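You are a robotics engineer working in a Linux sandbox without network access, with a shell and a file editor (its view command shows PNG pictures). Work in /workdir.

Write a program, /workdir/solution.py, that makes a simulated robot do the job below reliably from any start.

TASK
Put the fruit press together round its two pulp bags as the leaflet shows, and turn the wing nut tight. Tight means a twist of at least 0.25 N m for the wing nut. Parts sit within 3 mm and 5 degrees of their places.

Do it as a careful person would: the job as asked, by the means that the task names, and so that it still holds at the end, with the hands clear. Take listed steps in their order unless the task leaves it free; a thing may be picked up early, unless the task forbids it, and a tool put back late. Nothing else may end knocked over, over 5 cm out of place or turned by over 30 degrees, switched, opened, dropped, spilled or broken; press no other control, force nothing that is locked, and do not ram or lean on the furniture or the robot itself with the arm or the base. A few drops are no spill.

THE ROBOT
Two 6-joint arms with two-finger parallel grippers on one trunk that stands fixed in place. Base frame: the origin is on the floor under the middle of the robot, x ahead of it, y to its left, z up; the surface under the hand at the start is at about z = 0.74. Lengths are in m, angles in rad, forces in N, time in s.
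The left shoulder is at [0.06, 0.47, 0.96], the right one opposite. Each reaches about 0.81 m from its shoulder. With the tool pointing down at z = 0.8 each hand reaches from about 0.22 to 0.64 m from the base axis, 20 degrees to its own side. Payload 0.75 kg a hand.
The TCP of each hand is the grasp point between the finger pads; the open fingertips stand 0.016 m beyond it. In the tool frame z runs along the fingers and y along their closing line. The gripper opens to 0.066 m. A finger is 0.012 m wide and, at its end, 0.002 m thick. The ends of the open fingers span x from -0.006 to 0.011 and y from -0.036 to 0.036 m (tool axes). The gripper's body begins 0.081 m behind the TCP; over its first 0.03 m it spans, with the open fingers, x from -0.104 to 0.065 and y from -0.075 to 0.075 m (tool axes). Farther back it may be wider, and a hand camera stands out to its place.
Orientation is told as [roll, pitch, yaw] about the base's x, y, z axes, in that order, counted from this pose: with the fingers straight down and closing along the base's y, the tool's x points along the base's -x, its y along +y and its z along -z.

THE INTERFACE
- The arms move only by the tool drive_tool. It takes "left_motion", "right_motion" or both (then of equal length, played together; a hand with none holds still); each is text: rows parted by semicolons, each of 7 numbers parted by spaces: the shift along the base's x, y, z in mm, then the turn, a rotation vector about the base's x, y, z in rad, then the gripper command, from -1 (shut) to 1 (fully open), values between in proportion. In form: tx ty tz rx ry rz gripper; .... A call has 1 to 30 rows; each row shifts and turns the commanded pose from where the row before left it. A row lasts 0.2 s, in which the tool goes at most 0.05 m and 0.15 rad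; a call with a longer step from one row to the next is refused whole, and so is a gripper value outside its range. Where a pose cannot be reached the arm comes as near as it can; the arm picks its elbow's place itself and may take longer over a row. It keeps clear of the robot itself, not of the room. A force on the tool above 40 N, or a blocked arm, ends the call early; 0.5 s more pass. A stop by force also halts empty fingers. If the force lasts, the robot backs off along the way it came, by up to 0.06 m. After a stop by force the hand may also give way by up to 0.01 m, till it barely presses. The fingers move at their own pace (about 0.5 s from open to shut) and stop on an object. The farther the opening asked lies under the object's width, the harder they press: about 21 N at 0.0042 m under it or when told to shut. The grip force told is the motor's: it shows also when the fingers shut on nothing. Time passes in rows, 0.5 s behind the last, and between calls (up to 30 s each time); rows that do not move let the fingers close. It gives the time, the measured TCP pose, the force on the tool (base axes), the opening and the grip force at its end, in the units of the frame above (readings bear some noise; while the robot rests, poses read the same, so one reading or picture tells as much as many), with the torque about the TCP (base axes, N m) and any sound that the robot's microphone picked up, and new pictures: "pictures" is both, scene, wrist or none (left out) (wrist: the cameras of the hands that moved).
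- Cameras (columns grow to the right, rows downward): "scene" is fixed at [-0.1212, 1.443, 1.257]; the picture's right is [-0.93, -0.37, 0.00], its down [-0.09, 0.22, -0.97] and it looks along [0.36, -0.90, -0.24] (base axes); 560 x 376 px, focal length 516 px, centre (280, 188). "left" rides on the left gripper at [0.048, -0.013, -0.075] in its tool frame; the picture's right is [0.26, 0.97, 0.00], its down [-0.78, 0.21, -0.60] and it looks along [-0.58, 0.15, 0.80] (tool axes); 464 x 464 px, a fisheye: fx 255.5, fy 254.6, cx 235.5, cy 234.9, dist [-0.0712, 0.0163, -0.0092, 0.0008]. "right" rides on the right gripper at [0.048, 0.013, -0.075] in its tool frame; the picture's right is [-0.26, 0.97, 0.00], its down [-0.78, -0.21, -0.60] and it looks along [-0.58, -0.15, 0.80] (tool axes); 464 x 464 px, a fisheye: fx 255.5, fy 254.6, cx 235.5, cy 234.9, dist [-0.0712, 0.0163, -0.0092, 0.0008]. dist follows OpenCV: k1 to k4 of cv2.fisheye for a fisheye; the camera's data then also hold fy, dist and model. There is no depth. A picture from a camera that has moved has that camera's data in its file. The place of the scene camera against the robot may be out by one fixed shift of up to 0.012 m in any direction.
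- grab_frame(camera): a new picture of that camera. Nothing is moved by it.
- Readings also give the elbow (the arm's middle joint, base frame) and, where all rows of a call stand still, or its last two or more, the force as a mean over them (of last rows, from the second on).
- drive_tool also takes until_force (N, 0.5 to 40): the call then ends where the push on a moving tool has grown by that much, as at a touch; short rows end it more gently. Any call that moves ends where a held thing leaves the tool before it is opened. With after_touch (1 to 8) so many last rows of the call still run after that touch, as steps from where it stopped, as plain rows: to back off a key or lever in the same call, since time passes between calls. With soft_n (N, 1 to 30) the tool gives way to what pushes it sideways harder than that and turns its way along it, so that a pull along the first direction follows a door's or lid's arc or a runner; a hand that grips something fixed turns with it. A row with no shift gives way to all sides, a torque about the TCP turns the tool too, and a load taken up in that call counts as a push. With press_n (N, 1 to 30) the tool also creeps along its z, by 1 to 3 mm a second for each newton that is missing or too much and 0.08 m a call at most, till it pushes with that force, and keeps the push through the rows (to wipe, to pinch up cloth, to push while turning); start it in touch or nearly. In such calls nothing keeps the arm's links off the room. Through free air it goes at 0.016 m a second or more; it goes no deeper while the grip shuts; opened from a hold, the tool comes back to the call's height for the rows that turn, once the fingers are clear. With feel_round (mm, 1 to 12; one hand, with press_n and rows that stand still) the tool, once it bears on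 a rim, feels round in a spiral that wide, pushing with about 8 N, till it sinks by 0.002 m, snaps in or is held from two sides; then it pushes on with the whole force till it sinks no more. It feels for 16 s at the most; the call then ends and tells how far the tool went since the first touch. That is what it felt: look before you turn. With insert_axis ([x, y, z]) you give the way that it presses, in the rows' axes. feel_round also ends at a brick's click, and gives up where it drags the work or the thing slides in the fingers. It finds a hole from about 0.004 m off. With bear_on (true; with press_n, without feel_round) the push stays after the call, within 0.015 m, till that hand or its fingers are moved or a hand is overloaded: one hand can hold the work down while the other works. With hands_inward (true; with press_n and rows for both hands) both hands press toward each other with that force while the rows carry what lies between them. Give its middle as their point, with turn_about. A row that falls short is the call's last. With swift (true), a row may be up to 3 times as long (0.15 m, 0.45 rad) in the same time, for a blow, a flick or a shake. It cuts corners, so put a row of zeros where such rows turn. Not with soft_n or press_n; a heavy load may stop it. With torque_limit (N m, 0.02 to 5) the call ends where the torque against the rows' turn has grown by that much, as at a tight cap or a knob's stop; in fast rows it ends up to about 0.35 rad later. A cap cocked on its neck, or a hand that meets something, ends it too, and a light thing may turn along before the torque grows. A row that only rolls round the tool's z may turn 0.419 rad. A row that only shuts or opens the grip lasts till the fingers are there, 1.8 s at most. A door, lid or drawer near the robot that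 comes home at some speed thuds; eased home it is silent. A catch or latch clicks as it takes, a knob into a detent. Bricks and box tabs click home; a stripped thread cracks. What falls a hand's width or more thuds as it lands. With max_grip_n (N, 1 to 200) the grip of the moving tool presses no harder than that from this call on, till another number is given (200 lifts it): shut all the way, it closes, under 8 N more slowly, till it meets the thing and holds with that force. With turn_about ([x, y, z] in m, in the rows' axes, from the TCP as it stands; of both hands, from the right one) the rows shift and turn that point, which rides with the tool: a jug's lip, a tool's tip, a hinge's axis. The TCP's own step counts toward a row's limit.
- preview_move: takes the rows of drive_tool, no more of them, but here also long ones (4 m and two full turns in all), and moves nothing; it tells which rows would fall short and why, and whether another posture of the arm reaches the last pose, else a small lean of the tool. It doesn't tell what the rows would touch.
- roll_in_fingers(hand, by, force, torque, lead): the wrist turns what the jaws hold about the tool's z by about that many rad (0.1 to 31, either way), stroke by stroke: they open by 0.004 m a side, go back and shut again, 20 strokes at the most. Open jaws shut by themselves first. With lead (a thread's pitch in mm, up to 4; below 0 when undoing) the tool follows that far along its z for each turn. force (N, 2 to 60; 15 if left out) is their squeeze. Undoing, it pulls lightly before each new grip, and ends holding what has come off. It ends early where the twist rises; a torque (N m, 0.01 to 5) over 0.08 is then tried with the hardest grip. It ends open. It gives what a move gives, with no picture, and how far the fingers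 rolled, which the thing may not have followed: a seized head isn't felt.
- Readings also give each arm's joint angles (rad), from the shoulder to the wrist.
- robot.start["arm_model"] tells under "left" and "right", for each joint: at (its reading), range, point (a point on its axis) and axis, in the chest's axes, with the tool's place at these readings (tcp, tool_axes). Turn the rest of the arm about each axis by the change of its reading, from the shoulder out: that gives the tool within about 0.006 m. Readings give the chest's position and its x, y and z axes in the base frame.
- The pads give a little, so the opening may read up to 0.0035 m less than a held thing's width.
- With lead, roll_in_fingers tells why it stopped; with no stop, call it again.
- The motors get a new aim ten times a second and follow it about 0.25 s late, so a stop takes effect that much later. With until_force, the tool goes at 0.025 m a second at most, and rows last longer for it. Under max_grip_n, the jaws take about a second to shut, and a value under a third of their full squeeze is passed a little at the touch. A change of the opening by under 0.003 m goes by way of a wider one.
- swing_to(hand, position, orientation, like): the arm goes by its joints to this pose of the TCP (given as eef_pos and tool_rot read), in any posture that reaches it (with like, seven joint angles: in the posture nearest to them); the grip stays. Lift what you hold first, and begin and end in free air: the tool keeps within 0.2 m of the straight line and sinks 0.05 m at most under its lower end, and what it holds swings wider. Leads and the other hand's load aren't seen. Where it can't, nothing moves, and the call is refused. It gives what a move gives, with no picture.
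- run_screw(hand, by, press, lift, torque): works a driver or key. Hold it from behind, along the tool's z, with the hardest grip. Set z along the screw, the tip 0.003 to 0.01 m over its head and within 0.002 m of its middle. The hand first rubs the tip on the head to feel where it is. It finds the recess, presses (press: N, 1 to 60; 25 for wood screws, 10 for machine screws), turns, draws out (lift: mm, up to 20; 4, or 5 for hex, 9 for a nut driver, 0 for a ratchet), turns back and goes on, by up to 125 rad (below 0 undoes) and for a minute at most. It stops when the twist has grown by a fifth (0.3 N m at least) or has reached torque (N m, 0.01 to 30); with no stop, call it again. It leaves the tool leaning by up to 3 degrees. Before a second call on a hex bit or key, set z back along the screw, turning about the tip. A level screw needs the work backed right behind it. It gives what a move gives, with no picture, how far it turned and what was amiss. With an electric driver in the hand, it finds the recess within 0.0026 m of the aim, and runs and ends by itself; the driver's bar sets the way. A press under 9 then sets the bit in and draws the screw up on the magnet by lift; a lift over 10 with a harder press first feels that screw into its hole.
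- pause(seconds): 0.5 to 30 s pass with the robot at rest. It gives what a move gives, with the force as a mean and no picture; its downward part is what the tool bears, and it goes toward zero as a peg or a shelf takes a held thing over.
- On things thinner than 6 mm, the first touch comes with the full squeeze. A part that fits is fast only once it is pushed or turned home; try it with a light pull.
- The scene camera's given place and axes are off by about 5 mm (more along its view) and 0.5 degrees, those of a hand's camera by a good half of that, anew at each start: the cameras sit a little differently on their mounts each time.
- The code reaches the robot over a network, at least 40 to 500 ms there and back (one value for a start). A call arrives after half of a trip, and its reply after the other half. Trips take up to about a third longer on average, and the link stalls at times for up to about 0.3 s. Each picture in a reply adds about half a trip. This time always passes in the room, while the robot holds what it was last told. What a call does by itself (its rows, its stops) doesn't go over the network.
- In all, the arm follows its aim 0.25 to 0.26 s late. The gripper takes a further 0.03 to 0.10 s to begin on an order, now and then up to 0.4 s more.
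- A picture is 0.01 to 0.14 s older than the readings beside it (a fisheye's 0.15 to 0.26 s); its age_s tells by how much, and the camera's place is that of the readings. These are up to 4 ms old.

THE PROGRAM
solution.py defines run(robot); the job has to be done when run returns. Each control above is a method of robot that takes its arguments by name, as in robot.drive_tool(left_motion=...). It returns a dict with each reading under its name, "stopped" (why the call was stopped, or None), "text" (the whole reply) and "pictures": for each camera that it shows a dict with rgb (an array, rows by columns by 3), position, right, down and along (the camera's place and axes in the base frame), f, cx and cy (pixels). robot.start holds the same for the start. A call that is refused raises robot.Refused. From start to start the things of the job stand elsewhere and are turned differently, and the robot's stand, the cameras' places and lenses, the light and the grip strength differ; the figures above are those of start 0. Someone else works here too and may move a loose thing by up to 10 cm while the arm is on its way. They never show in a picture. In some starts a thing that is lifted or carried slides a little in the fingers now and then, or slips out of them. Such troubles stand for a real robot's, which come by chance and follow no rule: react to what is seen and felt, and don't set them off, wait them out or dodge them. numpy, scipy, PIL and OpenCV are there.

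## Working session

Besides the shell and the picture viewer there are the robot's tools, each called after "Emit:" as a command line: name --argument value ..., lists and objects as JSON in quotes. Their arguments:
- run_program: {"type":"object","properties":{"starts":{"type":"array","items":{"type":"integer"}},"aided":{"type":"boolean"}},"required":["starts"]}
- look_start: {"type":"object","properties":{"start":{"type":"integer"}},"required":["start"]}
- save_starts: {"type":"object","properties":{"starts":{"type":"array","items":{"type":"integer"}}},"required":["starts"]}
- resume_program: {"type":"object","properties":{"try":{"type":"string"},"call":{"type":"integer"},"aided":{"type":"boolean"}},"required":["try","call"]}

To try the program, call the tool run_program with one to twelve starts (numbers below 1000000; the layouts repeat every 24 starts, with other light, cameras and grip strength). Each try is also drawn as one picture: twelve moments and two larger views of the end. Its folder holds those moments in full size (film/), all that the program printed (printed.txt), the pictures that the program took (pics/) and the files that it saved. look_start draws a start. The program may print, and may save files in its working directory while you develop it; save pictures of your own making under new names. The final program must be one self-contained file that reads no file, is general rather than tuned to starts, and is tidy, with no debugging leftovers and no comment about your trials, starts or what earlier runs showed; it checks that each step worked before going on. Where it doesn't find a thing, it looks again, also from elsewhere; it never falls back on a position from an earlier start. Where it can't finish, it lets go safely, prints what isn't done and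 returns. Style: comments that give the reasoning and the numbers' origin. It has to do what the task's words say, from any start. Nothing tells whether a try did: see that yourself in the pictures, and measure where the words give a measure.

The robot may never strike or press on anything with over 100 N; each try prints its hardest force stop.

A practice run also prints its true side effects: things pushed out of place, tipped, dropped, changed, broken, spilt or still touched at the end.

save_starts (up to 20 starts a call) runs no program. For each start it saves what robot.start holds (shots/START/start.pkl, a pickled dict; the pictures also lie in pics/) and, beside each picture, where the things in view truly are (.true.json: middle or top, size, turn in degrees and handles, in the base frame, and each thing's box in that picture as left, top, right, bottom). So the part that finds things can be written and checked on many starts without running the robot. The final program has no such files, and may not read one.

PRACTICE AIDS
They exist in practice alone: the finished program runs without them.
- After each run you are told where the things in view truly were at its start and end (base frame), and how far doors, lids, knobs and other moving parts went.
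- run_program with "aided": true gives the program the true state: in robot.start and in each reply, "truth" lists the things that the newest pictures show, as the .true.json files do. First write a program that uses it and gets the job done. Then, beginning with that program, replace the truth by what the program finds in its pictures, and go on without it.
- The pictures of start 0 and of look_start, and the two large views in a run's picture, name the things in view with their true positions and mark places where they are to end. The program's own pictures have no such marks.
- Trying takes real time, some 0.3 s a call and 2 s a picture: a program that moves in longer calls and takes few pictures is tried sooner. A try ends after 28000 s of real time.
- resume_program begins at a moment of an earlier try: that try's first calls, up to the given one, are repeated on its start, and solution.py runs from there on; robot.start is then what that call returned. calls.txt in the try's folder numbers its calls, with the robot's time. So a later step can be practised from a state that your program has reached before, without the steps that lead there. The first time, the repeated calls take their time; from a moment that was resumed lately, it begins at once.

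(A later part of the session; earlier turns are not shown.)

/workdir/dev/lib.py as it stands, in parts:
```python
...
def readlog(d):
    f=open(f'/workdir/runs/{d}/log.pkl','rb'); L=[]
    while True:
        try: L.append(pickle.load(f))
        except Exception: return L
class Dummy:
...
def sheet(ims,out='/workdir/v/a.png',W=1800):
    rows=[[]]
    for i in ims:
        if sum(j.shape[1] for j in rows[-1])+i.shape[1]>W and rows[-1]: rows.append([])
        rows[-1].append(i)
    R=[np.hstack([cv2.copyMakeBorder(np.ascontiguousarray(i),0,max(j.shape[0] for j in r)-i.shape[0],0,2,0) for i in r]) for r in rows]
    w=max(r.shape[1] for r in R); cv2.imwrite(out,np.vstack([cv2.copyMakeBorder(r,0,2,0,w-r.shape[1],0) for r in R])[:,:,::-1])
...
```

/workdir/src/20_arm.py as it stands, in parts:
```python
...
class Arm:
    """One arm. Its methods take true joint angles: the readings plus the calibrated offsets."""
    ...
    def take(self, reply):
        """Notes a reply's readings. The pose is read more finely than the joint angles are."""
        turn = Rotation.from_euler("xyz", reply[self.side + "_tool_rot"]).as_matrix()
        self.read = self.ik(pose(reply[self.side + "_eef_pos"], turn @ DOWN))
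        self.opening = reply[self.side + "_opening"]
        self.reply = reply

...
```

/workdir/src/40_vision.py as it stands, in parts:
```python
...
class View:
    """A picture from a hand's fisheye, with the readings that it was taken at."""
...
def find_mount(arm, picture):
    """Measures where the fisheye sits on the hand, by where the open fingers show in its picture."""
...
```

Emit:
run_program --starts '[120,121,122,123,124,125,126,127,128,129,130,131]' --aided true

```text
start 120: the program ran to its end; ended at 130 s after 63 calls; force stops 0; side effects: none; picture: runs/012_start120/film.png
truly, at the start (base frame, m): press pan middle [0.473, -0.02, 0.84], turned -91.0 degrees; drain screen middle [0.36, -0.321, 0.761], turned 174.0 degrees; pulp bag middle [0.682, 0.37, 0.78], turned -34.0 degrees; pulp bag middle [0.296, 0.02, 0.78], turned -92.0 degrees; stave middle [0.593, 0.369, 0.805], turned -91.0 degrees; stave middle [0.592, 0.297, 0.805], turned -91.0 degrees; stave middle [0.591, 0.225, 0.805], turned -91.0 degrees; stave middle [0.59, 0.153, 0.805], turned -91.0 degrees; stave middle [0.528, 0.37, 0.805], turned -91.0 degrees; stave middle [0.527, 0.298, 0.805], turned -91.0 degrees; stave middle [0.526, 0.226, 0.805], turned -91.0 degrees; stave middle [0.525, 0.154, 0.805], turned -91.0 degrees; basket hoop middle [0.518, -0.308, 0.77], turned -93.0 degrees; pressing plate middle [0.424, -0.447, 0.775], turned -4.0 degrees; thrust washer middle [0.406, 0.165, 0.753], turned 64.0 degrees; wing nut middle [0.336, 0.385, 0.768], turned -45.0 degrees
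truly, at the end (base frame, m): press pan middle [0.473, -0.02, 0.84], turned -91.0 degrees; drain screen middle [0.36, -0.321, 0.761], turned 174.0 degrees; pulp bag middle [0.682, 0.37, 0.78], turned -34.0 degrees; pulp bag middle [0.296, 0.02, 0.78], turned -92.0 degrees; stave middle [0.593, 0.369, 0.805], turned -91.0 degrees; stave middle [0.592, 0.297, 0.805], turned -91.0 degrees; stave middle [0.591, 0.225, 0.805], turned -91.0 degrees; stave middle [0.59, 0.153, 0.805], turned -91.0 degrees; stave middle [0.528, 0.37, 0.805], turned -91.0 degrees; stave middle [0.527, 0.298, 0.805], turned -91.0 degrees; stave middle [0.526, 0.226, 0.805], turned -91.0 degrees; stave middle [0.525, 0.154, 0.805], turned -91.0 degrees; basket hoop middle [0.518, -0.308, 0.77], turned -93.0 degrees; pressing plate middle [0.424, -0.447, 0.775], turned -4.0 degrees; thrust washer middle [0.406, 0.165, 0.753], turned 64.0 degrees; wing nut middle [0.336, 0.385, 0.768], turned -45.0 degrees
[ 0.5   -0.035  0.79 ]

start 121: the program ran to its end; ended at 121 s after 62 calls; force stops 0; side effects: none; picture: runs/012_start121/film.png
truly, at the start (base frame, m): press pan middle [0.494, -0.039, 0.84], turned -91.0 degrees; drain screen middle [0.367, -0.238, 0.761], turned 85.0 degrees; pulp bag middle [0.31, 0.062, 0.783], turned 101.0 degrees; pulp bag middle [0.413, 0.255, 0.79], turned 103.0 degrees; stave middle [0.59, 0.368, 0.805], turned -90.0 degrees; stave middle [0.59, 0.296, 0.805], turned -90.0 degrees; stave middle [0.59, 0.224, 0.805], turned -90.0 degrees; stave middle [0.59, 0.152, 0.805], turned -90.0 degrees; stave middle [0.525, 0.368, 0.805], turned -90.0 degrees; stave middle [0.525, 0.296, 0.805], turned -90.0 degrees; stave middle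 [0.525, 0.224, 0.805], turned -90.0 degrees; stave middle [0.525, 0.152, 0.805], turned -90.0 degrees; basket hoop middle [0.523, -0.304, 0.77], turned 98.0 degrees; pressing plate middle [0.323, -0.454, 0.774], turned -38.0 degrees; thrust washer middle [0.284, 0.171, 0.748], turned -133.0 degrees; wing nut middle [0.311, 0.386, 0.768], turned 135.0 degrees
truly, at the end (base frame, m): press pan middle [0.494, -0.039, 0.84], turned -91.0 degrees; drain screen middle [0.367, -0.238, 0.761], turned 85.0 degrees; pulp bag middle [0.31, 0.062, 0.783], turned 101.0 degrees; pulp bag middle [0.413, 0.255, 0.79], turned 103.0 degrees; stave middle [0.59, 0.368, 0.805], turned -90.0 degrees; stave middle [0.59, 0.296, 0.805], turned -90.0 degrees; stave middle [0.59, 0.224, 0.805], turned -90.0 degrees; stave middle [0.59, 0.152, 0.805], turned -90.0 degrees; stave middle [0.525, 0.368, 0.805], turned -90.0 degrees; stave middle [0.525, 0.296, 0.805], turned -90.0 degrees; stave middle [0.525, 0.224, 0.805], turned -90.0 degrees; stave middle [0.525, 0.152, 0.805], turned -90.0 degrees; basket hoop middle [0.523, -0.304, 0.77], turned 98.0 degrees; pressing plate middle [0.323, -0.454, 0.774], turned -38.0 degrees; thrust washer middle [0.284, 0.171, 0.748], turned -133.0 degrees; wing nut middle [0.311, 0.386, 0.768], turned 135.0 degrees
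[ 0.515 -0.05   0.79 ]

start 122: the program ran to its end; ended at 132 s after 62 calls; force stops 0; side effects: none; picture: runs/012_start122/film.png
truly, at the start (base frame, m): press pan middle [0.45, 0.02, 0.84], turned -90.0 degrees; drain screen middle [0.277, -0.183, 0.761], turned -133.0 degrees; pulp bag middle [0.623, 0.427, 0.78], turned 0.0 degrees; pulp bag middle [0.365, 0.196, 0.79], turned 84.0 degrees; stave middle [0.54, 0.418, 0.805], turned -90.0 degrees; stave middle [0.54, 0.346, 0.805], turned -90.0 degrees; stave middle [0.54, 0.274, 0.805], turned -90.0 degrees; stave middle [0.54, 0.202, 0.805], turned -90.0 degrees; stave middle [0.475, 0.418, 0.805], turned -90.0 degrees; stave middle [0.475, 0.346, 0.805], turned -90.0 degrees; stave middle [0.475, 0.274, 0.805], turned -90.0 degrees; stave middle [0.475, 0.202, 0.805], turned -90.0 degrees; basket hoop middle [0.48, -0.225, 0.77], turned -90.0 degrees; pressing plate middle [0.337, -0.416, 0.774], turned 10.0 degrees; thrust washer middle [0.394, 0.544, 0.743], turned -178.0 degrees; wing nut middle [0.455, 0.484, 0.758], turned -8.0 degrees
truly, at the end (base frame, m): press pan middle [0.45, 0.02, 0.84], turned -90.0 degrees; drain screen middle [0.277, -0.183, 0.761], turned -133.0 degrees; pulp bag middle [0.623, 0.427, 0.78], turned 0.0 degrees; pulp bag middle [0.365, 0.196, 0.79], turned 84.0 degrees; stave middle [0.54, 0.418, 0.805], turned -90.0 degrees; stave middle [0.54, 0.346, 0.805], turned -90.0 degrees; stave middle [0.54, 0.274, 0.805], turned -90.0 degrees; stave middle [0.54, 0.202, 0.805], turned -90.0 degrees; stave middle [0.475, 0.418, 0.805], turned -90.0 degrees; stave middle [0.475, 0.346, 0.805], turned -90.0 degrees; stave middle [0.475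, 0.274, 0.805], turned -90.0 degrees; stave middle [0.475, 0.202, 0.805], turned -90.0 degrees; basket hoop middle [0.48, -0.225, 0.77], turned -90.0 degrees; pressing plate middle [0.337, -0.416, 0.774], turned 10.0 degrees; thrust washer middle [0.394, 0.544, 0.743], turned -178.0 degrees; wing nut middle [0.455, 0.484, 0.758], turned -8.0 degrees
[0.475 0.015 0.79 ]

start 123: the program ran to its end; ended at 140 s after 64 calls; force stops 0; side effects: none; picture: runs/012_start123/film.png
truly, at the start (base frame, m): press pan middle [0.534, 0.061, 0.84], turned -91.0 degrees; drain screen middle [0.438, -0.191, 0.761], turned -180.0 degrees; pulp bag middle [0.722, 0.46, 0.78], turned 138.0 degrees; pulp bag middle [0.476, 0.422, 0.79], turned 120.0 degrees; stave middle [0.64, 0.468, 0.805], turned -90.0 degrees; stave middle [0.64, 0.396, 0.805], turned -90.0 degrees; stave middle [0.64, 0.324, 0.805], turned -90.0 degrees; stave middle [0.64, 0.252, 0.805], turned -90.0 degrees; stave middle [0.575, 0.468, 0.805], turned -90.0 degrees; stave middle [0.575, 0.396, 0.805], turned -90.0 degrees; stave middle [0.575, 0.324, 0.805], turned -90.0 degrees; stave middle [0.575, 0.252, 0.805], turned -90.0 degrees; basket hoop middle [0.622, -0.257, 0.77], turned -117.0 degrees; pressing plate middle [0.375, -0.378, 0.772], turned 12.0 degrees; thrust washer middle [0.347, 0.127, 0.743], turned -164.0 degrees; wing nut middle [0.404, 0.522, 0.763], turned 8.0 degrees
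truly, at the end (base frame, m): press pan middle [0.534, 0.061, 0.84], turned -91.0 degrees; drain screen middle [0.438, -0.191, 0.761], turned -180.0 degrees; pulp bag middle [0.722, 0.46, 0.78], turned 138.0 degrees; pulp bag middle [0.476, 0.422, 0.79], turned 120.0 degrees; stave middle [0.64, 0.468, 0.805], turned -90.0 degrees; stave middle [0.64, 0.396, 0.805], turned -90.0 degrees; stave middle [0.64, 0.324, 0.805], turned -90.0 degrees; stave middle [0.64, 0.252, 0.805], turned -90.0 degrees; stave middle [0.575, 0.468, 0.805], turned -90.0 degrees; stave middle [0.575, 0.396, 0.805], turned -90.0 degrees; stave middle [0.575, 0.324, 0.805], turned -90.0 degrees; stave middle [0.575, 0.252, 0.805], turned -90.0 degrees; basket hoop middle [0.622, -0.257, 0.77], turned -117.0 degrees; pressing plate middle [0.375, -0.378, 0.772], turned 12.0 degrees; thrust washer middle [0.347, 0.127, 0.743], turned -164.0 degrees; wing nut middle [0.404, 0.522, 0.763], turned 8.0 degrees
[0.55  0.045 0.79 ]

start 124: the program ran to its end; ended at 143 s after 63 calls; force stops 0; side effects: none; picture: runs/012_start124/film.png
truly, at the start (base frame, m): press pan middle [0.51, -0.075, 0.84], turned 98.0 degrees; drain screen middle [0.366, -0.319, 0.761], turned 105.0 degrees; pulp bag middle [0.477, 0.369, 0.788], turned -112.0 degrees; pulp bag middle [0.481, 0.192, 0.79], turned -103.0 degrees; stave middle [0.64, 0.318, 0.805], turned -90.0 degrees; stave middle [0.64, 0.246, 0.805], turned -90.0 degrees; stave middle [0.64, 0.174, 0.805], turned -90.0 degrees; stave middle [0.64, 0.102, 0.805], turned -90.0 degrees; stave middle [0.575, 0.318, 0.805], turned -90.0 degrees; stave middle [0.575, 0.246, 0.805], turned -90.0 degrees; stave middle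 [0.575, 0.174, 0.805], turned -90.0 degrees; stave middle [0.575, 0.102, 0.805], turned -90.0 degrees; basket hoop middle [0.587, -0.364, 0.77], turned 82.0 degrees; pressing plate middle [0.38, -0.504, 0.775], turned -30.0 degrees; thrust washer middle [0.327, 0.154, 0.743], turned -66.0 degrees; stave rack middle [0.51, 0.21, 0.752], turned -90.0 degrees
truly, at the end (base frame, m): press pan middle [0.51, -0.075, 0.84], turned 98.0 degrees; drain screen middle [0.366, -0.319, 0.761], turned 105.0 degrees; pulp bag middle [0.477, 0.369, 0.788], turned -112.0 degrees; pulp bag middle [0.481, 0.192, 0.79], turned -103.0 degrees; stave middle [0.64, 0.318, 0.805], turned -90.0 degrees; stave middle [0.64, 0.246, 0.805], turned -90.0 degrees; stave middle [0.64, 0.174, 0.805], turned -90.0 degrees; stave middle [0.64, 0.102, 0.805], turned -90.0 degrees; stave middle [0.575, 0.318, 0.805], turned -90.0 degrees; stave middle [0.575, 0.246, 0.805], turned -90.0 degrees; stave middle [0.575, 0.174, 0.805], turned -90.0 degrees; stave middle [0.575, 0.102, 0.805], turned -90.0 degrees; basket hoop middle [0.587, -0.364, 0.77], turned 82.0 degrees; pressing plate middle [0.38, -0.504, 0.775], turned -30.0 degrees; thrust washer middle [0.327, 0.154, 0.743], turned -66.0 degrees; muslin middle [0.45, -0.783, 0.759], its own corners [[0.355, -0.823, 0.741], [0.398, -0.75, 0.741], [0.503, -0.759, 0.741], [0.444, -0.854, 0.742]], 23% lying open
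[ 0.48 -0.07  0.79]

start 125: the program ran to its end; ended at 132 s after 64 calls; force stops 0; side effects: none; picture: runs/012_start125/film.png
truly, at the start (base frame, m): press pan middle [0.492, -0.017, 0.84], turned -85.0 degrees; drain screen middle [0.302, -0.247, 0.761], turned -168.0 degrees; pulp bag middle [0.324, 0.33, 0.79], turned 145.0 degrees; pulp bag middle [0.673, 0.286, 0.78], turned 147.0 degrees; stave middle [0.593, 0.369, 0.805], turned -90.0 degrees; stave middle [0.593, 0.297, 0.805], turned -90.0 degrees; stave middle [0.593, 0.225, 0.805], turned -90.0 degrees; stave middle [0.593, 0.153, 0.805], turned -90.0 degrees; stave middle [0.528, 0.369, 0.805], turned -90.0 degrees; stave middle [0.528, 0.297, 0.805], turned -90.0 degrees; stave middle [0.528, 0.225, 0.805], turned -90.0 degrees; stave middle [0.528, 0.153, 0.805], turned -90.0 degrees; basket hoop middle [0.527, -0.341, 0.77], turned -105.0 degrees; pressing plate middle [0.324, -0.434, 0.775], turned 145.0 degrees; thrust washer middle [0.305, -0.085, 0.743], turned -164.0 degrees; wing nut middle [0.47, 0.423, 0.758], turned -4.0 degrees
truly, at the end (base frame, m): press pan middle [0.492, -0.017, 0.84], turned -85.0 degrees; drain screen middle [0.302, -0.247, 0.761], turned -168.0 degrees; pulp bag middle [0.324, 0.33, 0.79], turned 145.0 degrees; pulp bag middle [0.673, 0.286, 0.78], turned 147.0 degrees; stave middle [0.593, 0.369, 0.805], turned -90.0 degrees; stave middle [0.593, 0.297, 0.805], turned -90.0 degrees; stave middle [0.593, 0.225, 0.805], turned -90.0 degrees; stave middle [0.593, 0.153, 0.805], turned -90.0 degrees; stave middle [0.528, 0.369, 0.805], turned -90.0 degrees; stave middle [0.528, 0.297, 0.805], turned -90.0 degrees;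 stave middle [0.528, 0.225, 0.805], turned -90.0 degrees; stave middle [0.528, 0.153, 0.805], turned -90.0 degrees; basket hoop middle [0.527, -0.341, 0.77], turned -105.0 degrees; pressing plate middle [0.324, -0.434, 0.775], turned 145.0 degrees; thrust washer middle [0.305, -0.085, 0.743], turned -164.0 degrees; wing nut middle [0.47, 0.423, 0.758], turned -4.0 degrees
[ 0.52  -0.005  0.79 ]

start 126: the program ran to its end; ended at 149 s after 63 calls; force stops 0; side effects: none; picture: runs/012_start126/film.png
truly, at the start (base frame, m): press pan middle [0.458, -0.133, 0.84], turned -93.0 degrees; drain screen middle [0.344, -0.338, 0.761], turned -104.0 degrees; pulp bag middle [0.682, 0.189, 0.78], turned -66.0 degrees; pulp bag middle [0.323, 0.17, 0.79], turned -124.0 degrees; stave middle [0.59, 0.268, 0.805], turned -90.0 degrees; stave middle [0.59, 0.196, 0.805], turned -90.0 degrees; stave middle [0.59, 0.124, 0.805], turned -90.0 degrees; stave middle [0.59, 0.052, 0.805], turned -90.0 degrees; stave middle [0.525, 0.268, 0.805], turned -90.0 degrees; stave middle [0.525, 0.196, 0.805], turned -90.0 degrees; stave middle [0.525, 0.124, 0.805], turned -90.0 degrees; stave middle [0.525, 0.052, 0.805], turned -90.0 degrees; basket hoop middle [0.53, -0.386, 0.77], turned -91.0 degrees; pressing plate middle [0.43, -0.562, 0.775], turned -131.0 degrees; thrust washer middle [0.417, 0.322, 0.749], turned -122.0 degrees; wing nut middle [0.33, 0.303, 0.768], turned 78.0 degrees
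truly, at the end (base frame, m): press pan middle [0.458, -0.133, 0.84], turned -93.0 degrees; drain screen middle [0.344, -0.338, 0.761], turned -104.0 degrees; pulp bag middle [0.682, 0.189, 0.78], turned -66.0 degrees; pulp bag middle [0.323, 0.17, 0.79], turned -124.0 degrees; stave middle [0.59, 0.268, 0.805], turned -90.0 degrees; stave middle [0.59, 0.196, 0.805], turned -90.0 degrees; stave middle [0.59, 0.124, 0.805], turned -90.0 degrees; stave middle [0.59, 0.052, 0.805], turned -90.0 degrees; stave middle [0.525, 0.268, 0.805], turned -90.0 degrees; stave middle [0.525, 0.196, 0.805], turned -90.0 degrees; stave middle [0.525, 0.124, 0.805], turned -90.0 degrees; stave middle [0.525, 0.052, 0.805], turned -90.0 degrees; basket hoop middle [0.53, -0.386, 0.77], turned -91.0 degrees; pressing plate middle [0.43, -0.562, 0.775], turned -131.0 degrees; thrust washer middle [0.417, 0.322, 0.749], turned -122.0 degrees; muslin middle [0.4, -0.833, 0.759], its own corners [[0.305, -0.873, 0.741], [0.348, -0.8, 0.741], [0.454, -0.808, 0.741], [0.394, -0.904, 0.742]], 23% lying open
[ 0.465 -0.12   0.79 ]

start 127: the program ran to its end; ended at 137 s after 62 calls; force stops 0; side effects: none; picture: runs/012_start127/film.png
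truly, at the start (base frame, m): press pan middle [0.475, -0.023, 0.84], turned -93.0 degrees; drain screen middle [0.335, -0.228, 0.761], turned -78.0 degrees; pulp bag middle [0.327, 0.38, 0.79], turned -157.0 degrees; pulp bag middle [0.668, 0.405, 0.78], turned 87.0 degrees; stave middle [0.59, 0.368, 0.805], turned -90.0 degrees; stave middle [0.59, 0.296, 0.805], turned -90.0 degrees; stave middle [0.59, 0.224, 0.805], turned -90.0 degrees; stave middle [0.59, 0.152, 0.805], turned -90.0 degrees; stave middle [0.525, 0.368, 0.805], turned -90.0 degrees; stave middle [0.525, 0.296, 0.805], turned -90.0 degrees; stave middle [0.525, 0.224, 0.805], turned -90.0 degrees; stave middle [0.525, 0.152, 0.805], turned -90.0 degrees; basket hoop middle [0.542, -0.265, 0.77], turned -178.0 degrees; pressing plate middle [0.452, -0.441, 0.775], turned 55.0 degrees; thrust washer middle [0.27, -0.105, 0.743], turned -97.0 degrees; wing nut middle [0.46, 0.445, 0.758], turned -162.0 degrees
truly, at the end (base frame, m): press pan middle [0.475, -0.023, 0.84], turned -93.0 degrees; drain screen middle [0.335, -0.228, 0.761], turned -78.0 degrees; pulp bag middle [0.327, 0.38, 0.79], turned -157.0 degrees; pulp bag middle [0.668, 0.405, 0.78], turned 87.0 degrees; stave middle [0.59, 0.368, 0.805], turned -90.0 degrees; stave middle [0.59, 0.296, 0.805], turned -90.0 degrees; stave middle [0.59, 0.224, 0.805], turned -90.0 degrees; stave middle [0.59, 0.152, 0.805], turned -90.0 degrees; stave middle [0.525, 0.368, 0.805], turned -90.0 degrees; stave middle [0.525, 0.296, 0.805], turned -90.0 degrees; stave middle [0.525, 0.224, 0.805], turned -90.0 degrees; stave middle [0.525, 0.152, 0.805], turned -90.0 degrees; basket hoop middle [0.542, -0.265, 0.77], turned -178.0 degrees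; pressing plate middle [0.452, -0.441, 0.775], turned 55.0 degrees; thrust washer middle [0.27, -0.105, 0.743], turned -97.0 degrees; wing nut middle [0.46, 0.445, 0.758], turned -162.0 degrees
[0.505 0.005 0.79 ]

start 128: the program ran to its end; ended at 127 s after 62 calls; force stops 0; side effects: none; picture: runs/012_start128/film.png
truly, at the start (base frame, m): press pan middle [0.5, 0.02, 0.84], turned -90.0 degrees; drain screen middle [0.324, -0.199, 0.761], turned -126.0 degrees; pulp bag middle [0.284, 0.431, 0.787], turned 139.0 degrees; pulp bag middle [0.334, 0.102, 0.78], turned 95.0 degrees; stave middle [0.59, 0.418, 0.805], turned -90.0 degrees; stave middle [0.59, 0.346, 0.805], turned -90.0 degrees; stave middle [0.59, 0.274, 0.805], turned -90.0 degrees; stave middle [0.59, 0.202, 0.805], turned -90.0 degrees; stave middle [0.525, 0.418, 0.805], turned -90.0 degrees; stave middle [0.525, 0.346, 0.805], turned -90.0 degrees; stave middle [0.525, 0.274, 0.805], turned -90.0 degrees; stave middle [0.525, 0.202, 0.805], turned -90.0 degrees; basket hoop middle [0.528, -0.353, 0.77], turned 103.0 degrees; pressing plate middle [0.364, -0.404, 0.775], turned -83.0 degrees; thrust washer middle [0.438, 0.406, 0.753], turned -164.0 degrees; wing nut middle [0.597, 0.501, 0.758], turned -38.0 degrees
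truly, at the end (base frame, m): press pan middle [0.5, 0.02, 0.84], turned -90.0 degrees; drain screen middle [0.324, -0.199, 0.761], turned -126.0 degrees; pulp bag middle [0.284, 0.431, 0.787], turned 139.0 degrees; pulp bag middle [0.334, 0.102, 0.78], turned 95.0 degrees; stave middle [0.59, 0.418, 0.805], turned -90.0 degrees; stave middle [0.59, 0.346, 0.805], turned -90.0 degrees; stave middle [0.59, 0.274, 0.805], turned -90.0 degrees; stave middle [0.59, 0.202, 0.805], turned -90.0 degrees; stave middle [0.525, 0.418, 0.805], turned -90.0 degrees; stave middle [0.525, 0.346, 0.805], turned -90.0 degrees; stave middle [0.525, 0.274, 0.805], turned -90.0 degrees; stave middle [0.525, 0.202, 0.805], turned -90.0 degrees; basket hoop middle [0.528, -0.353, 0.77], turned 103.0 degrees; pressing plate middle [0.364, -0.404, 0.775], turned -83.0 degrees; thrust washer middle [0.438, 0.406, 0.753], turned -164.0 degrees; wing nut middle [0.597, 0.501, 0.758], turned -38.0 degrees
[0.53 0.02 0.79]

start 129: the program ran to its end; ended at 129 s after 64 calls; force stops 0; side effects: none; picture: runs/012_start129/film.png
truly, at the start (base frame, m): press pan middle [0.538, 0.01, 0.84], turned -91.0 degrees; drain screen middle [0.42, -0.238, 0.761], turned 91.0 degrees; pulp bag middle [0.541, 0.497, 0.78], turned -161.0 degrees; pulp bag middle [0.482, 0.204, 0.79], turned 113.0 degrees; stave middle [0.64, 0.418, 0.805], turned -90.0 degrees; stave middle [0.64, 0.346, 0.805], turned -90.0 degrees; stave middle [0.64, 0.274, 0.805], turned -90.0 degrees; stave middle [0.64, 0.202, 0.805], turned -90.0 degrees; stave middle [0.575, 0.418, 0.805], turned -90.0 degrees; stave middle [0.575, 0.346, 0.805], turned -90.0 degrees; stave middle [0.575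, 0.274, 0.805], turned -90.0 degrees; stave middle [0.575, 0.202, 0.805], turned -90.0 degrees; basket hoop middle [0.621, -0.336, 0.77], turned -86.0 degrees; pressing plate middle [0.393, -0.402, 0.775], turned 11.0 degrees; thrust washer middle [0.328, 0.142, 0.743], turned 174.0 degrees; wing nut middle [0.379, 0.391, 0.768], turned 34.0 degrees
truly, at the end (base frame, m): press pan middle [0.538, 0.01, 0.84], turned -91.0 degrees; drain screen middle [0.42, -0.238, 0.761], turned 91.0 degrees; pulp bag middle [0.482, 0.204, 0.79], turned 113.0 degrees; stave middle [0.64, 0.346, 0.805], turned -90.0 degrees; stave middle [0.64, 0.274, 0.805], turned -90.0 degrees; stave middle [0.64, 0.202, 0.805], turned -90.0 degrees; stave middle [0.575, 0.346, 0.805], turned -90.0 degrees; stave middle [0.575, 0.274, 0.805], turned -90.0 degrees; stave middle [0.575, 0.202, 0.805], turned -90.0 degrees; basket hoop middle [0.621, -0.336, 0.77], turned -86.0 degrees; pressing plate middle [0.393, -0.402, 0.775], turned 11.0 degrees; thrust washer middle [0.328, 0.142, 0.743], turned 174.0 degrees; wing nut middle [0.379, 0.391, 0.768], turned 34.0 degrees; muslin middle [0.45, -0.683, 0.759], its own corners [[0.355, -0.723, 0.741], [0.398, -0.65, 0.741], [0.503, -0.658, 0.741], [0.444, -0.754, 0.742]], 23% lying open
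[0.585 0.    0.79 ]

start 130: the program ran to its end; ended at 135 s after 63 calls; force stops 0; side effects: none; picture: runs/012_start130/film.png
truly, at the start (base frame, m): press pan middle [0.436, -0.092, 0.84], turned -87.0 degrees; drain screen middle [0.279, -0.293, 0.761], turned 12.0 degrees; pulp bag middle [0.374, 0.295, 0.79], turned -95.0 degrees; pulp bag middle [0.481, 0.397, 0.78], turned 4.0 degrees; stave middle [0.54, 0.318, 0.805], turned -90.0 degrees; stave middle [0.54, 0.246, 0.805], turned -90.0 degrees; stave middle [0.54, 0.174, 0.805], turned -90.0 degrees; stave middle [0.54, 0.102, 0.805], turned -90.0 degrees; stave middle [0.475, 0.318, 0.805], turned -90.0 degrees; stave middle [0.475, 0.246, 0.805], turned -90.0 degrees; stave middle [0.475, 0.174, 0.805], turned -90.0 degrees; stave middle [0.475, 0.102, 0.805], turned -90.0 degrees; basket hoop middle [0.48, -0.325, 0.77], turned -90.0 degrees; pressing plate middle [0.328, -0.513, 0.774], turned -76.0 degrees; thrust washer middle [0.287, 0.063, 0.752], turned -94.0 degrees; wing nut middle [0.398, 0.128, 0.768], turned 124.0 degrees
truly, at the end (base frame, m): press pan middle [0.436, -0.092, 0.84], turned -87.0 degrees; drain screen middle [0.279, -0.293, 0.761], turned 12.0 degrees; pulp bag middle [0.374, 0.295, 0.79], turned -95.0 degrees; pulp bag middle [0.481, 0.397, 0.78], turned 4.0 degrees; stave middle [0.54, 0.318, 0.805], turned -90.0 degrees; stave middle [0.54, 0.246, 0.805], turned -90.0 degrees; stave middle [0.54, 0.174, 0.805], turned -90.0 degrees; stave middle [0.54, 0.102, 0.805], turned -90.0 degrees; stave middle [0.475, 0.318, 0.805], turned -90.0 degrees; stave middle [0.475, 0.246, 0.805], turned -90.0 degrees; stave middle [0.475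, 0.174, 0.805], turned -90.0 degrees; stave middle [0.475, 0.102, 0.805], turned -90.0 degrees; basket hoop middle [0.48, -0.325, 0.77], turned -90.0 degrees; pressing plate middle [0.328, -0.513, 0.774], turned -76.0 degrees; thrust washer middle [0.287, 0.063, 0.752], turned -94.0 degrees; wing nut middle [0.398, 0.128, 0.768], turned 124.0 degrees
[ 0.465 -0.1    0.79 ]

start 131: the program ran to its end; ended at 126 s after 65 calls; force stops 0; side effects: none; picture: runs/012_start131/film.png
truly, at the start (base frame, m): press pan middle [0.476, -0.036, 0.84], turned -82.0 degrees; drain screen middle [0.373, -0.283, 0.761], turned -164.0 degrees; pulp bag middle [0.427, 0.228, 0.79], turned -56.0 degrees; pulp bag middle [0.69, 0.342, 0.78], turned -51.0 degrees; stave middle [0.59, 0.368, 0.805], turned -90.0 degrees; stave middle [0.59, 0.296, 0.805], turned -90.0 degrees; stave middle [0.59, 0.224, 0.805], turned -90.0 degrees; stave middle [0.59, 0.152, 0.805], turned -90.0 degrees; stave middle [0.525, 0.368, 0.805], turned -90.0 degrees; stave middle [0.525, 0.296, 0.805], turned -90.0 degrees; stave middle [0.525, 0.224, 0.805], turned -90.0 degrees; stave middle [0.525, 0.152, 0.805], turned -90.0 degrees; basket hoop middle [0.525, -0.297, 0.77], turned -88.0 degrees; pressing plate middle [0.381, -0.512, 0.772], turned 3.0 degrees; thrust washer middle [0.292, 0.133, 0.75], turned -121.0 degrees; wing nut middle [0.377, 0.426, 0.758], turned -173.0 degrees
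truly, at the end (base frame, m): press pan middle [0.476, -0.036, 0.84], turned -82.0 degrees; drain screen middle [0.373, -0.283, 0.761], turned -164.0 degrees; pulp bag middle [0.427, 0.228, 0.79], turned -56.0 degrees; stave middle [0.59, 0.296, 0.805], turned -90.0 degrees; stave middle [0.59, 0.224, 0.805], turned -90.0 degrees; stave middle [0.59, 0.152, 0.805], turned -90.0 degrees; stave middle [0.525, 0.296, 0.805], turned -90.0 degrees; stave middle [0.525, 0.224, 0.805], turned -90.0 degrees; stave middle [0.525, 0.152, 0.805], turned -90.0 degrees; basket hoop middle [0.525, -0.297, 0.77], turned -88.0 degrees; pressing plate middle [0.381, -0.512, 0.772], turned 3.0 degrees; thrust washer middle [0.292, 0.133, 0.75], turned -121.0 degrees; muslin middle [0.4, -0.733, 0.759], its own corners [[0.305, -0.773, 0.741], [0.348, -0.7, 0.741], [0.454, -0.708, 0.741], [0.394, -0.804, 0.742]], 23% lying open
[ 0.5   -0.025  0.79 ]
```

```bash
cd /workdir && cat >> dev/lib.py <<'E'
def load(d):
    """arms, views (with .call, .truth) of a logged run"""
    L=readlog(d); st=L[0][2]; arms=[Arm(Dummy(st),h) for h in('left','right')]; V=[]
    for a in arms: find_mount(a,st['pictures'][a.side])
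    for i,(n,kw,r) in enumerate(L[1:],1):
        if n=='grab_frame':
            if kw['camera']=='scene': continue
            a=arms[kw['camera']=='right']; v=View(a,r['pictures'][a.side]); v.call=i; v.truth=r.get('truth'); V.append(v)
        elif 'left_eef_pos' in r:
            for a in arms: a.take(r)
    return arms,V
E
cat > dev/t.py <<'E'
exec(open('/workdir/dev/lib.py').read())
arms,V=load('012_start127')
sheet([cv2.resize(v.image[::-1,::-1],None,fx=.62,fy=.62,interpolation=cv2.INTER_AREA) for v in V],W=2060)
print(str(V[3].truth)[:900])
E
python dev/t.py
```

```text
[{'name': 'press pan', 'centre': [0.475, -0.023, 0.84], 'size': [0.21, 0.241, 0.2], 'yaw': -93.0, 'tilt': 0, 'foot_top_z': [0.74, 0.94]}, {'name': 'drain screen', 'centre': [0.335, -0.228, 0.761], 'size': [0.105, 0.105, 0.022], 'yaw': -78.0, 'tilt': 0, 'foot_top_z': [0.75, 0.772]}, {'name': 'pulp bag', 'centre': [0.327, 0.38, 0.79], 'size': [0.103, 0.049, 0.08], 'yaw': -157.0, 'tilt': 0, 'foot_top_z': [0.75, 0.83]}, {'name': 'pulp bag', 'centre': [0.668, 0.405, 0.78], 'size': [0.103, 0.049, 0.08], 'yaw': 87.0, 'tilt': 0, 'foot_top_z': [0.74, 0.82]}, {'name': 'stave', 'centre': [0.59, 0.368, 0.805], 'size': [0.04, 0.009, 0.11], 'yaw': -90.0, 'tilt': 0, 'foot_top_z': [0.75, 0.86]}, {'name': 'stave', 'centre': [0.59, 0.296, 0.805], 'size': [0.04, 0.009, 0.11], 'yaw': -90.0, 'tilt': 0, 'foot_top_z': [0.75, 0.86]}, {'name': 'stave', 'centre': [0.59, 0.224, 0.805], 'size': [0.04, 0.009, 0.11],
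```

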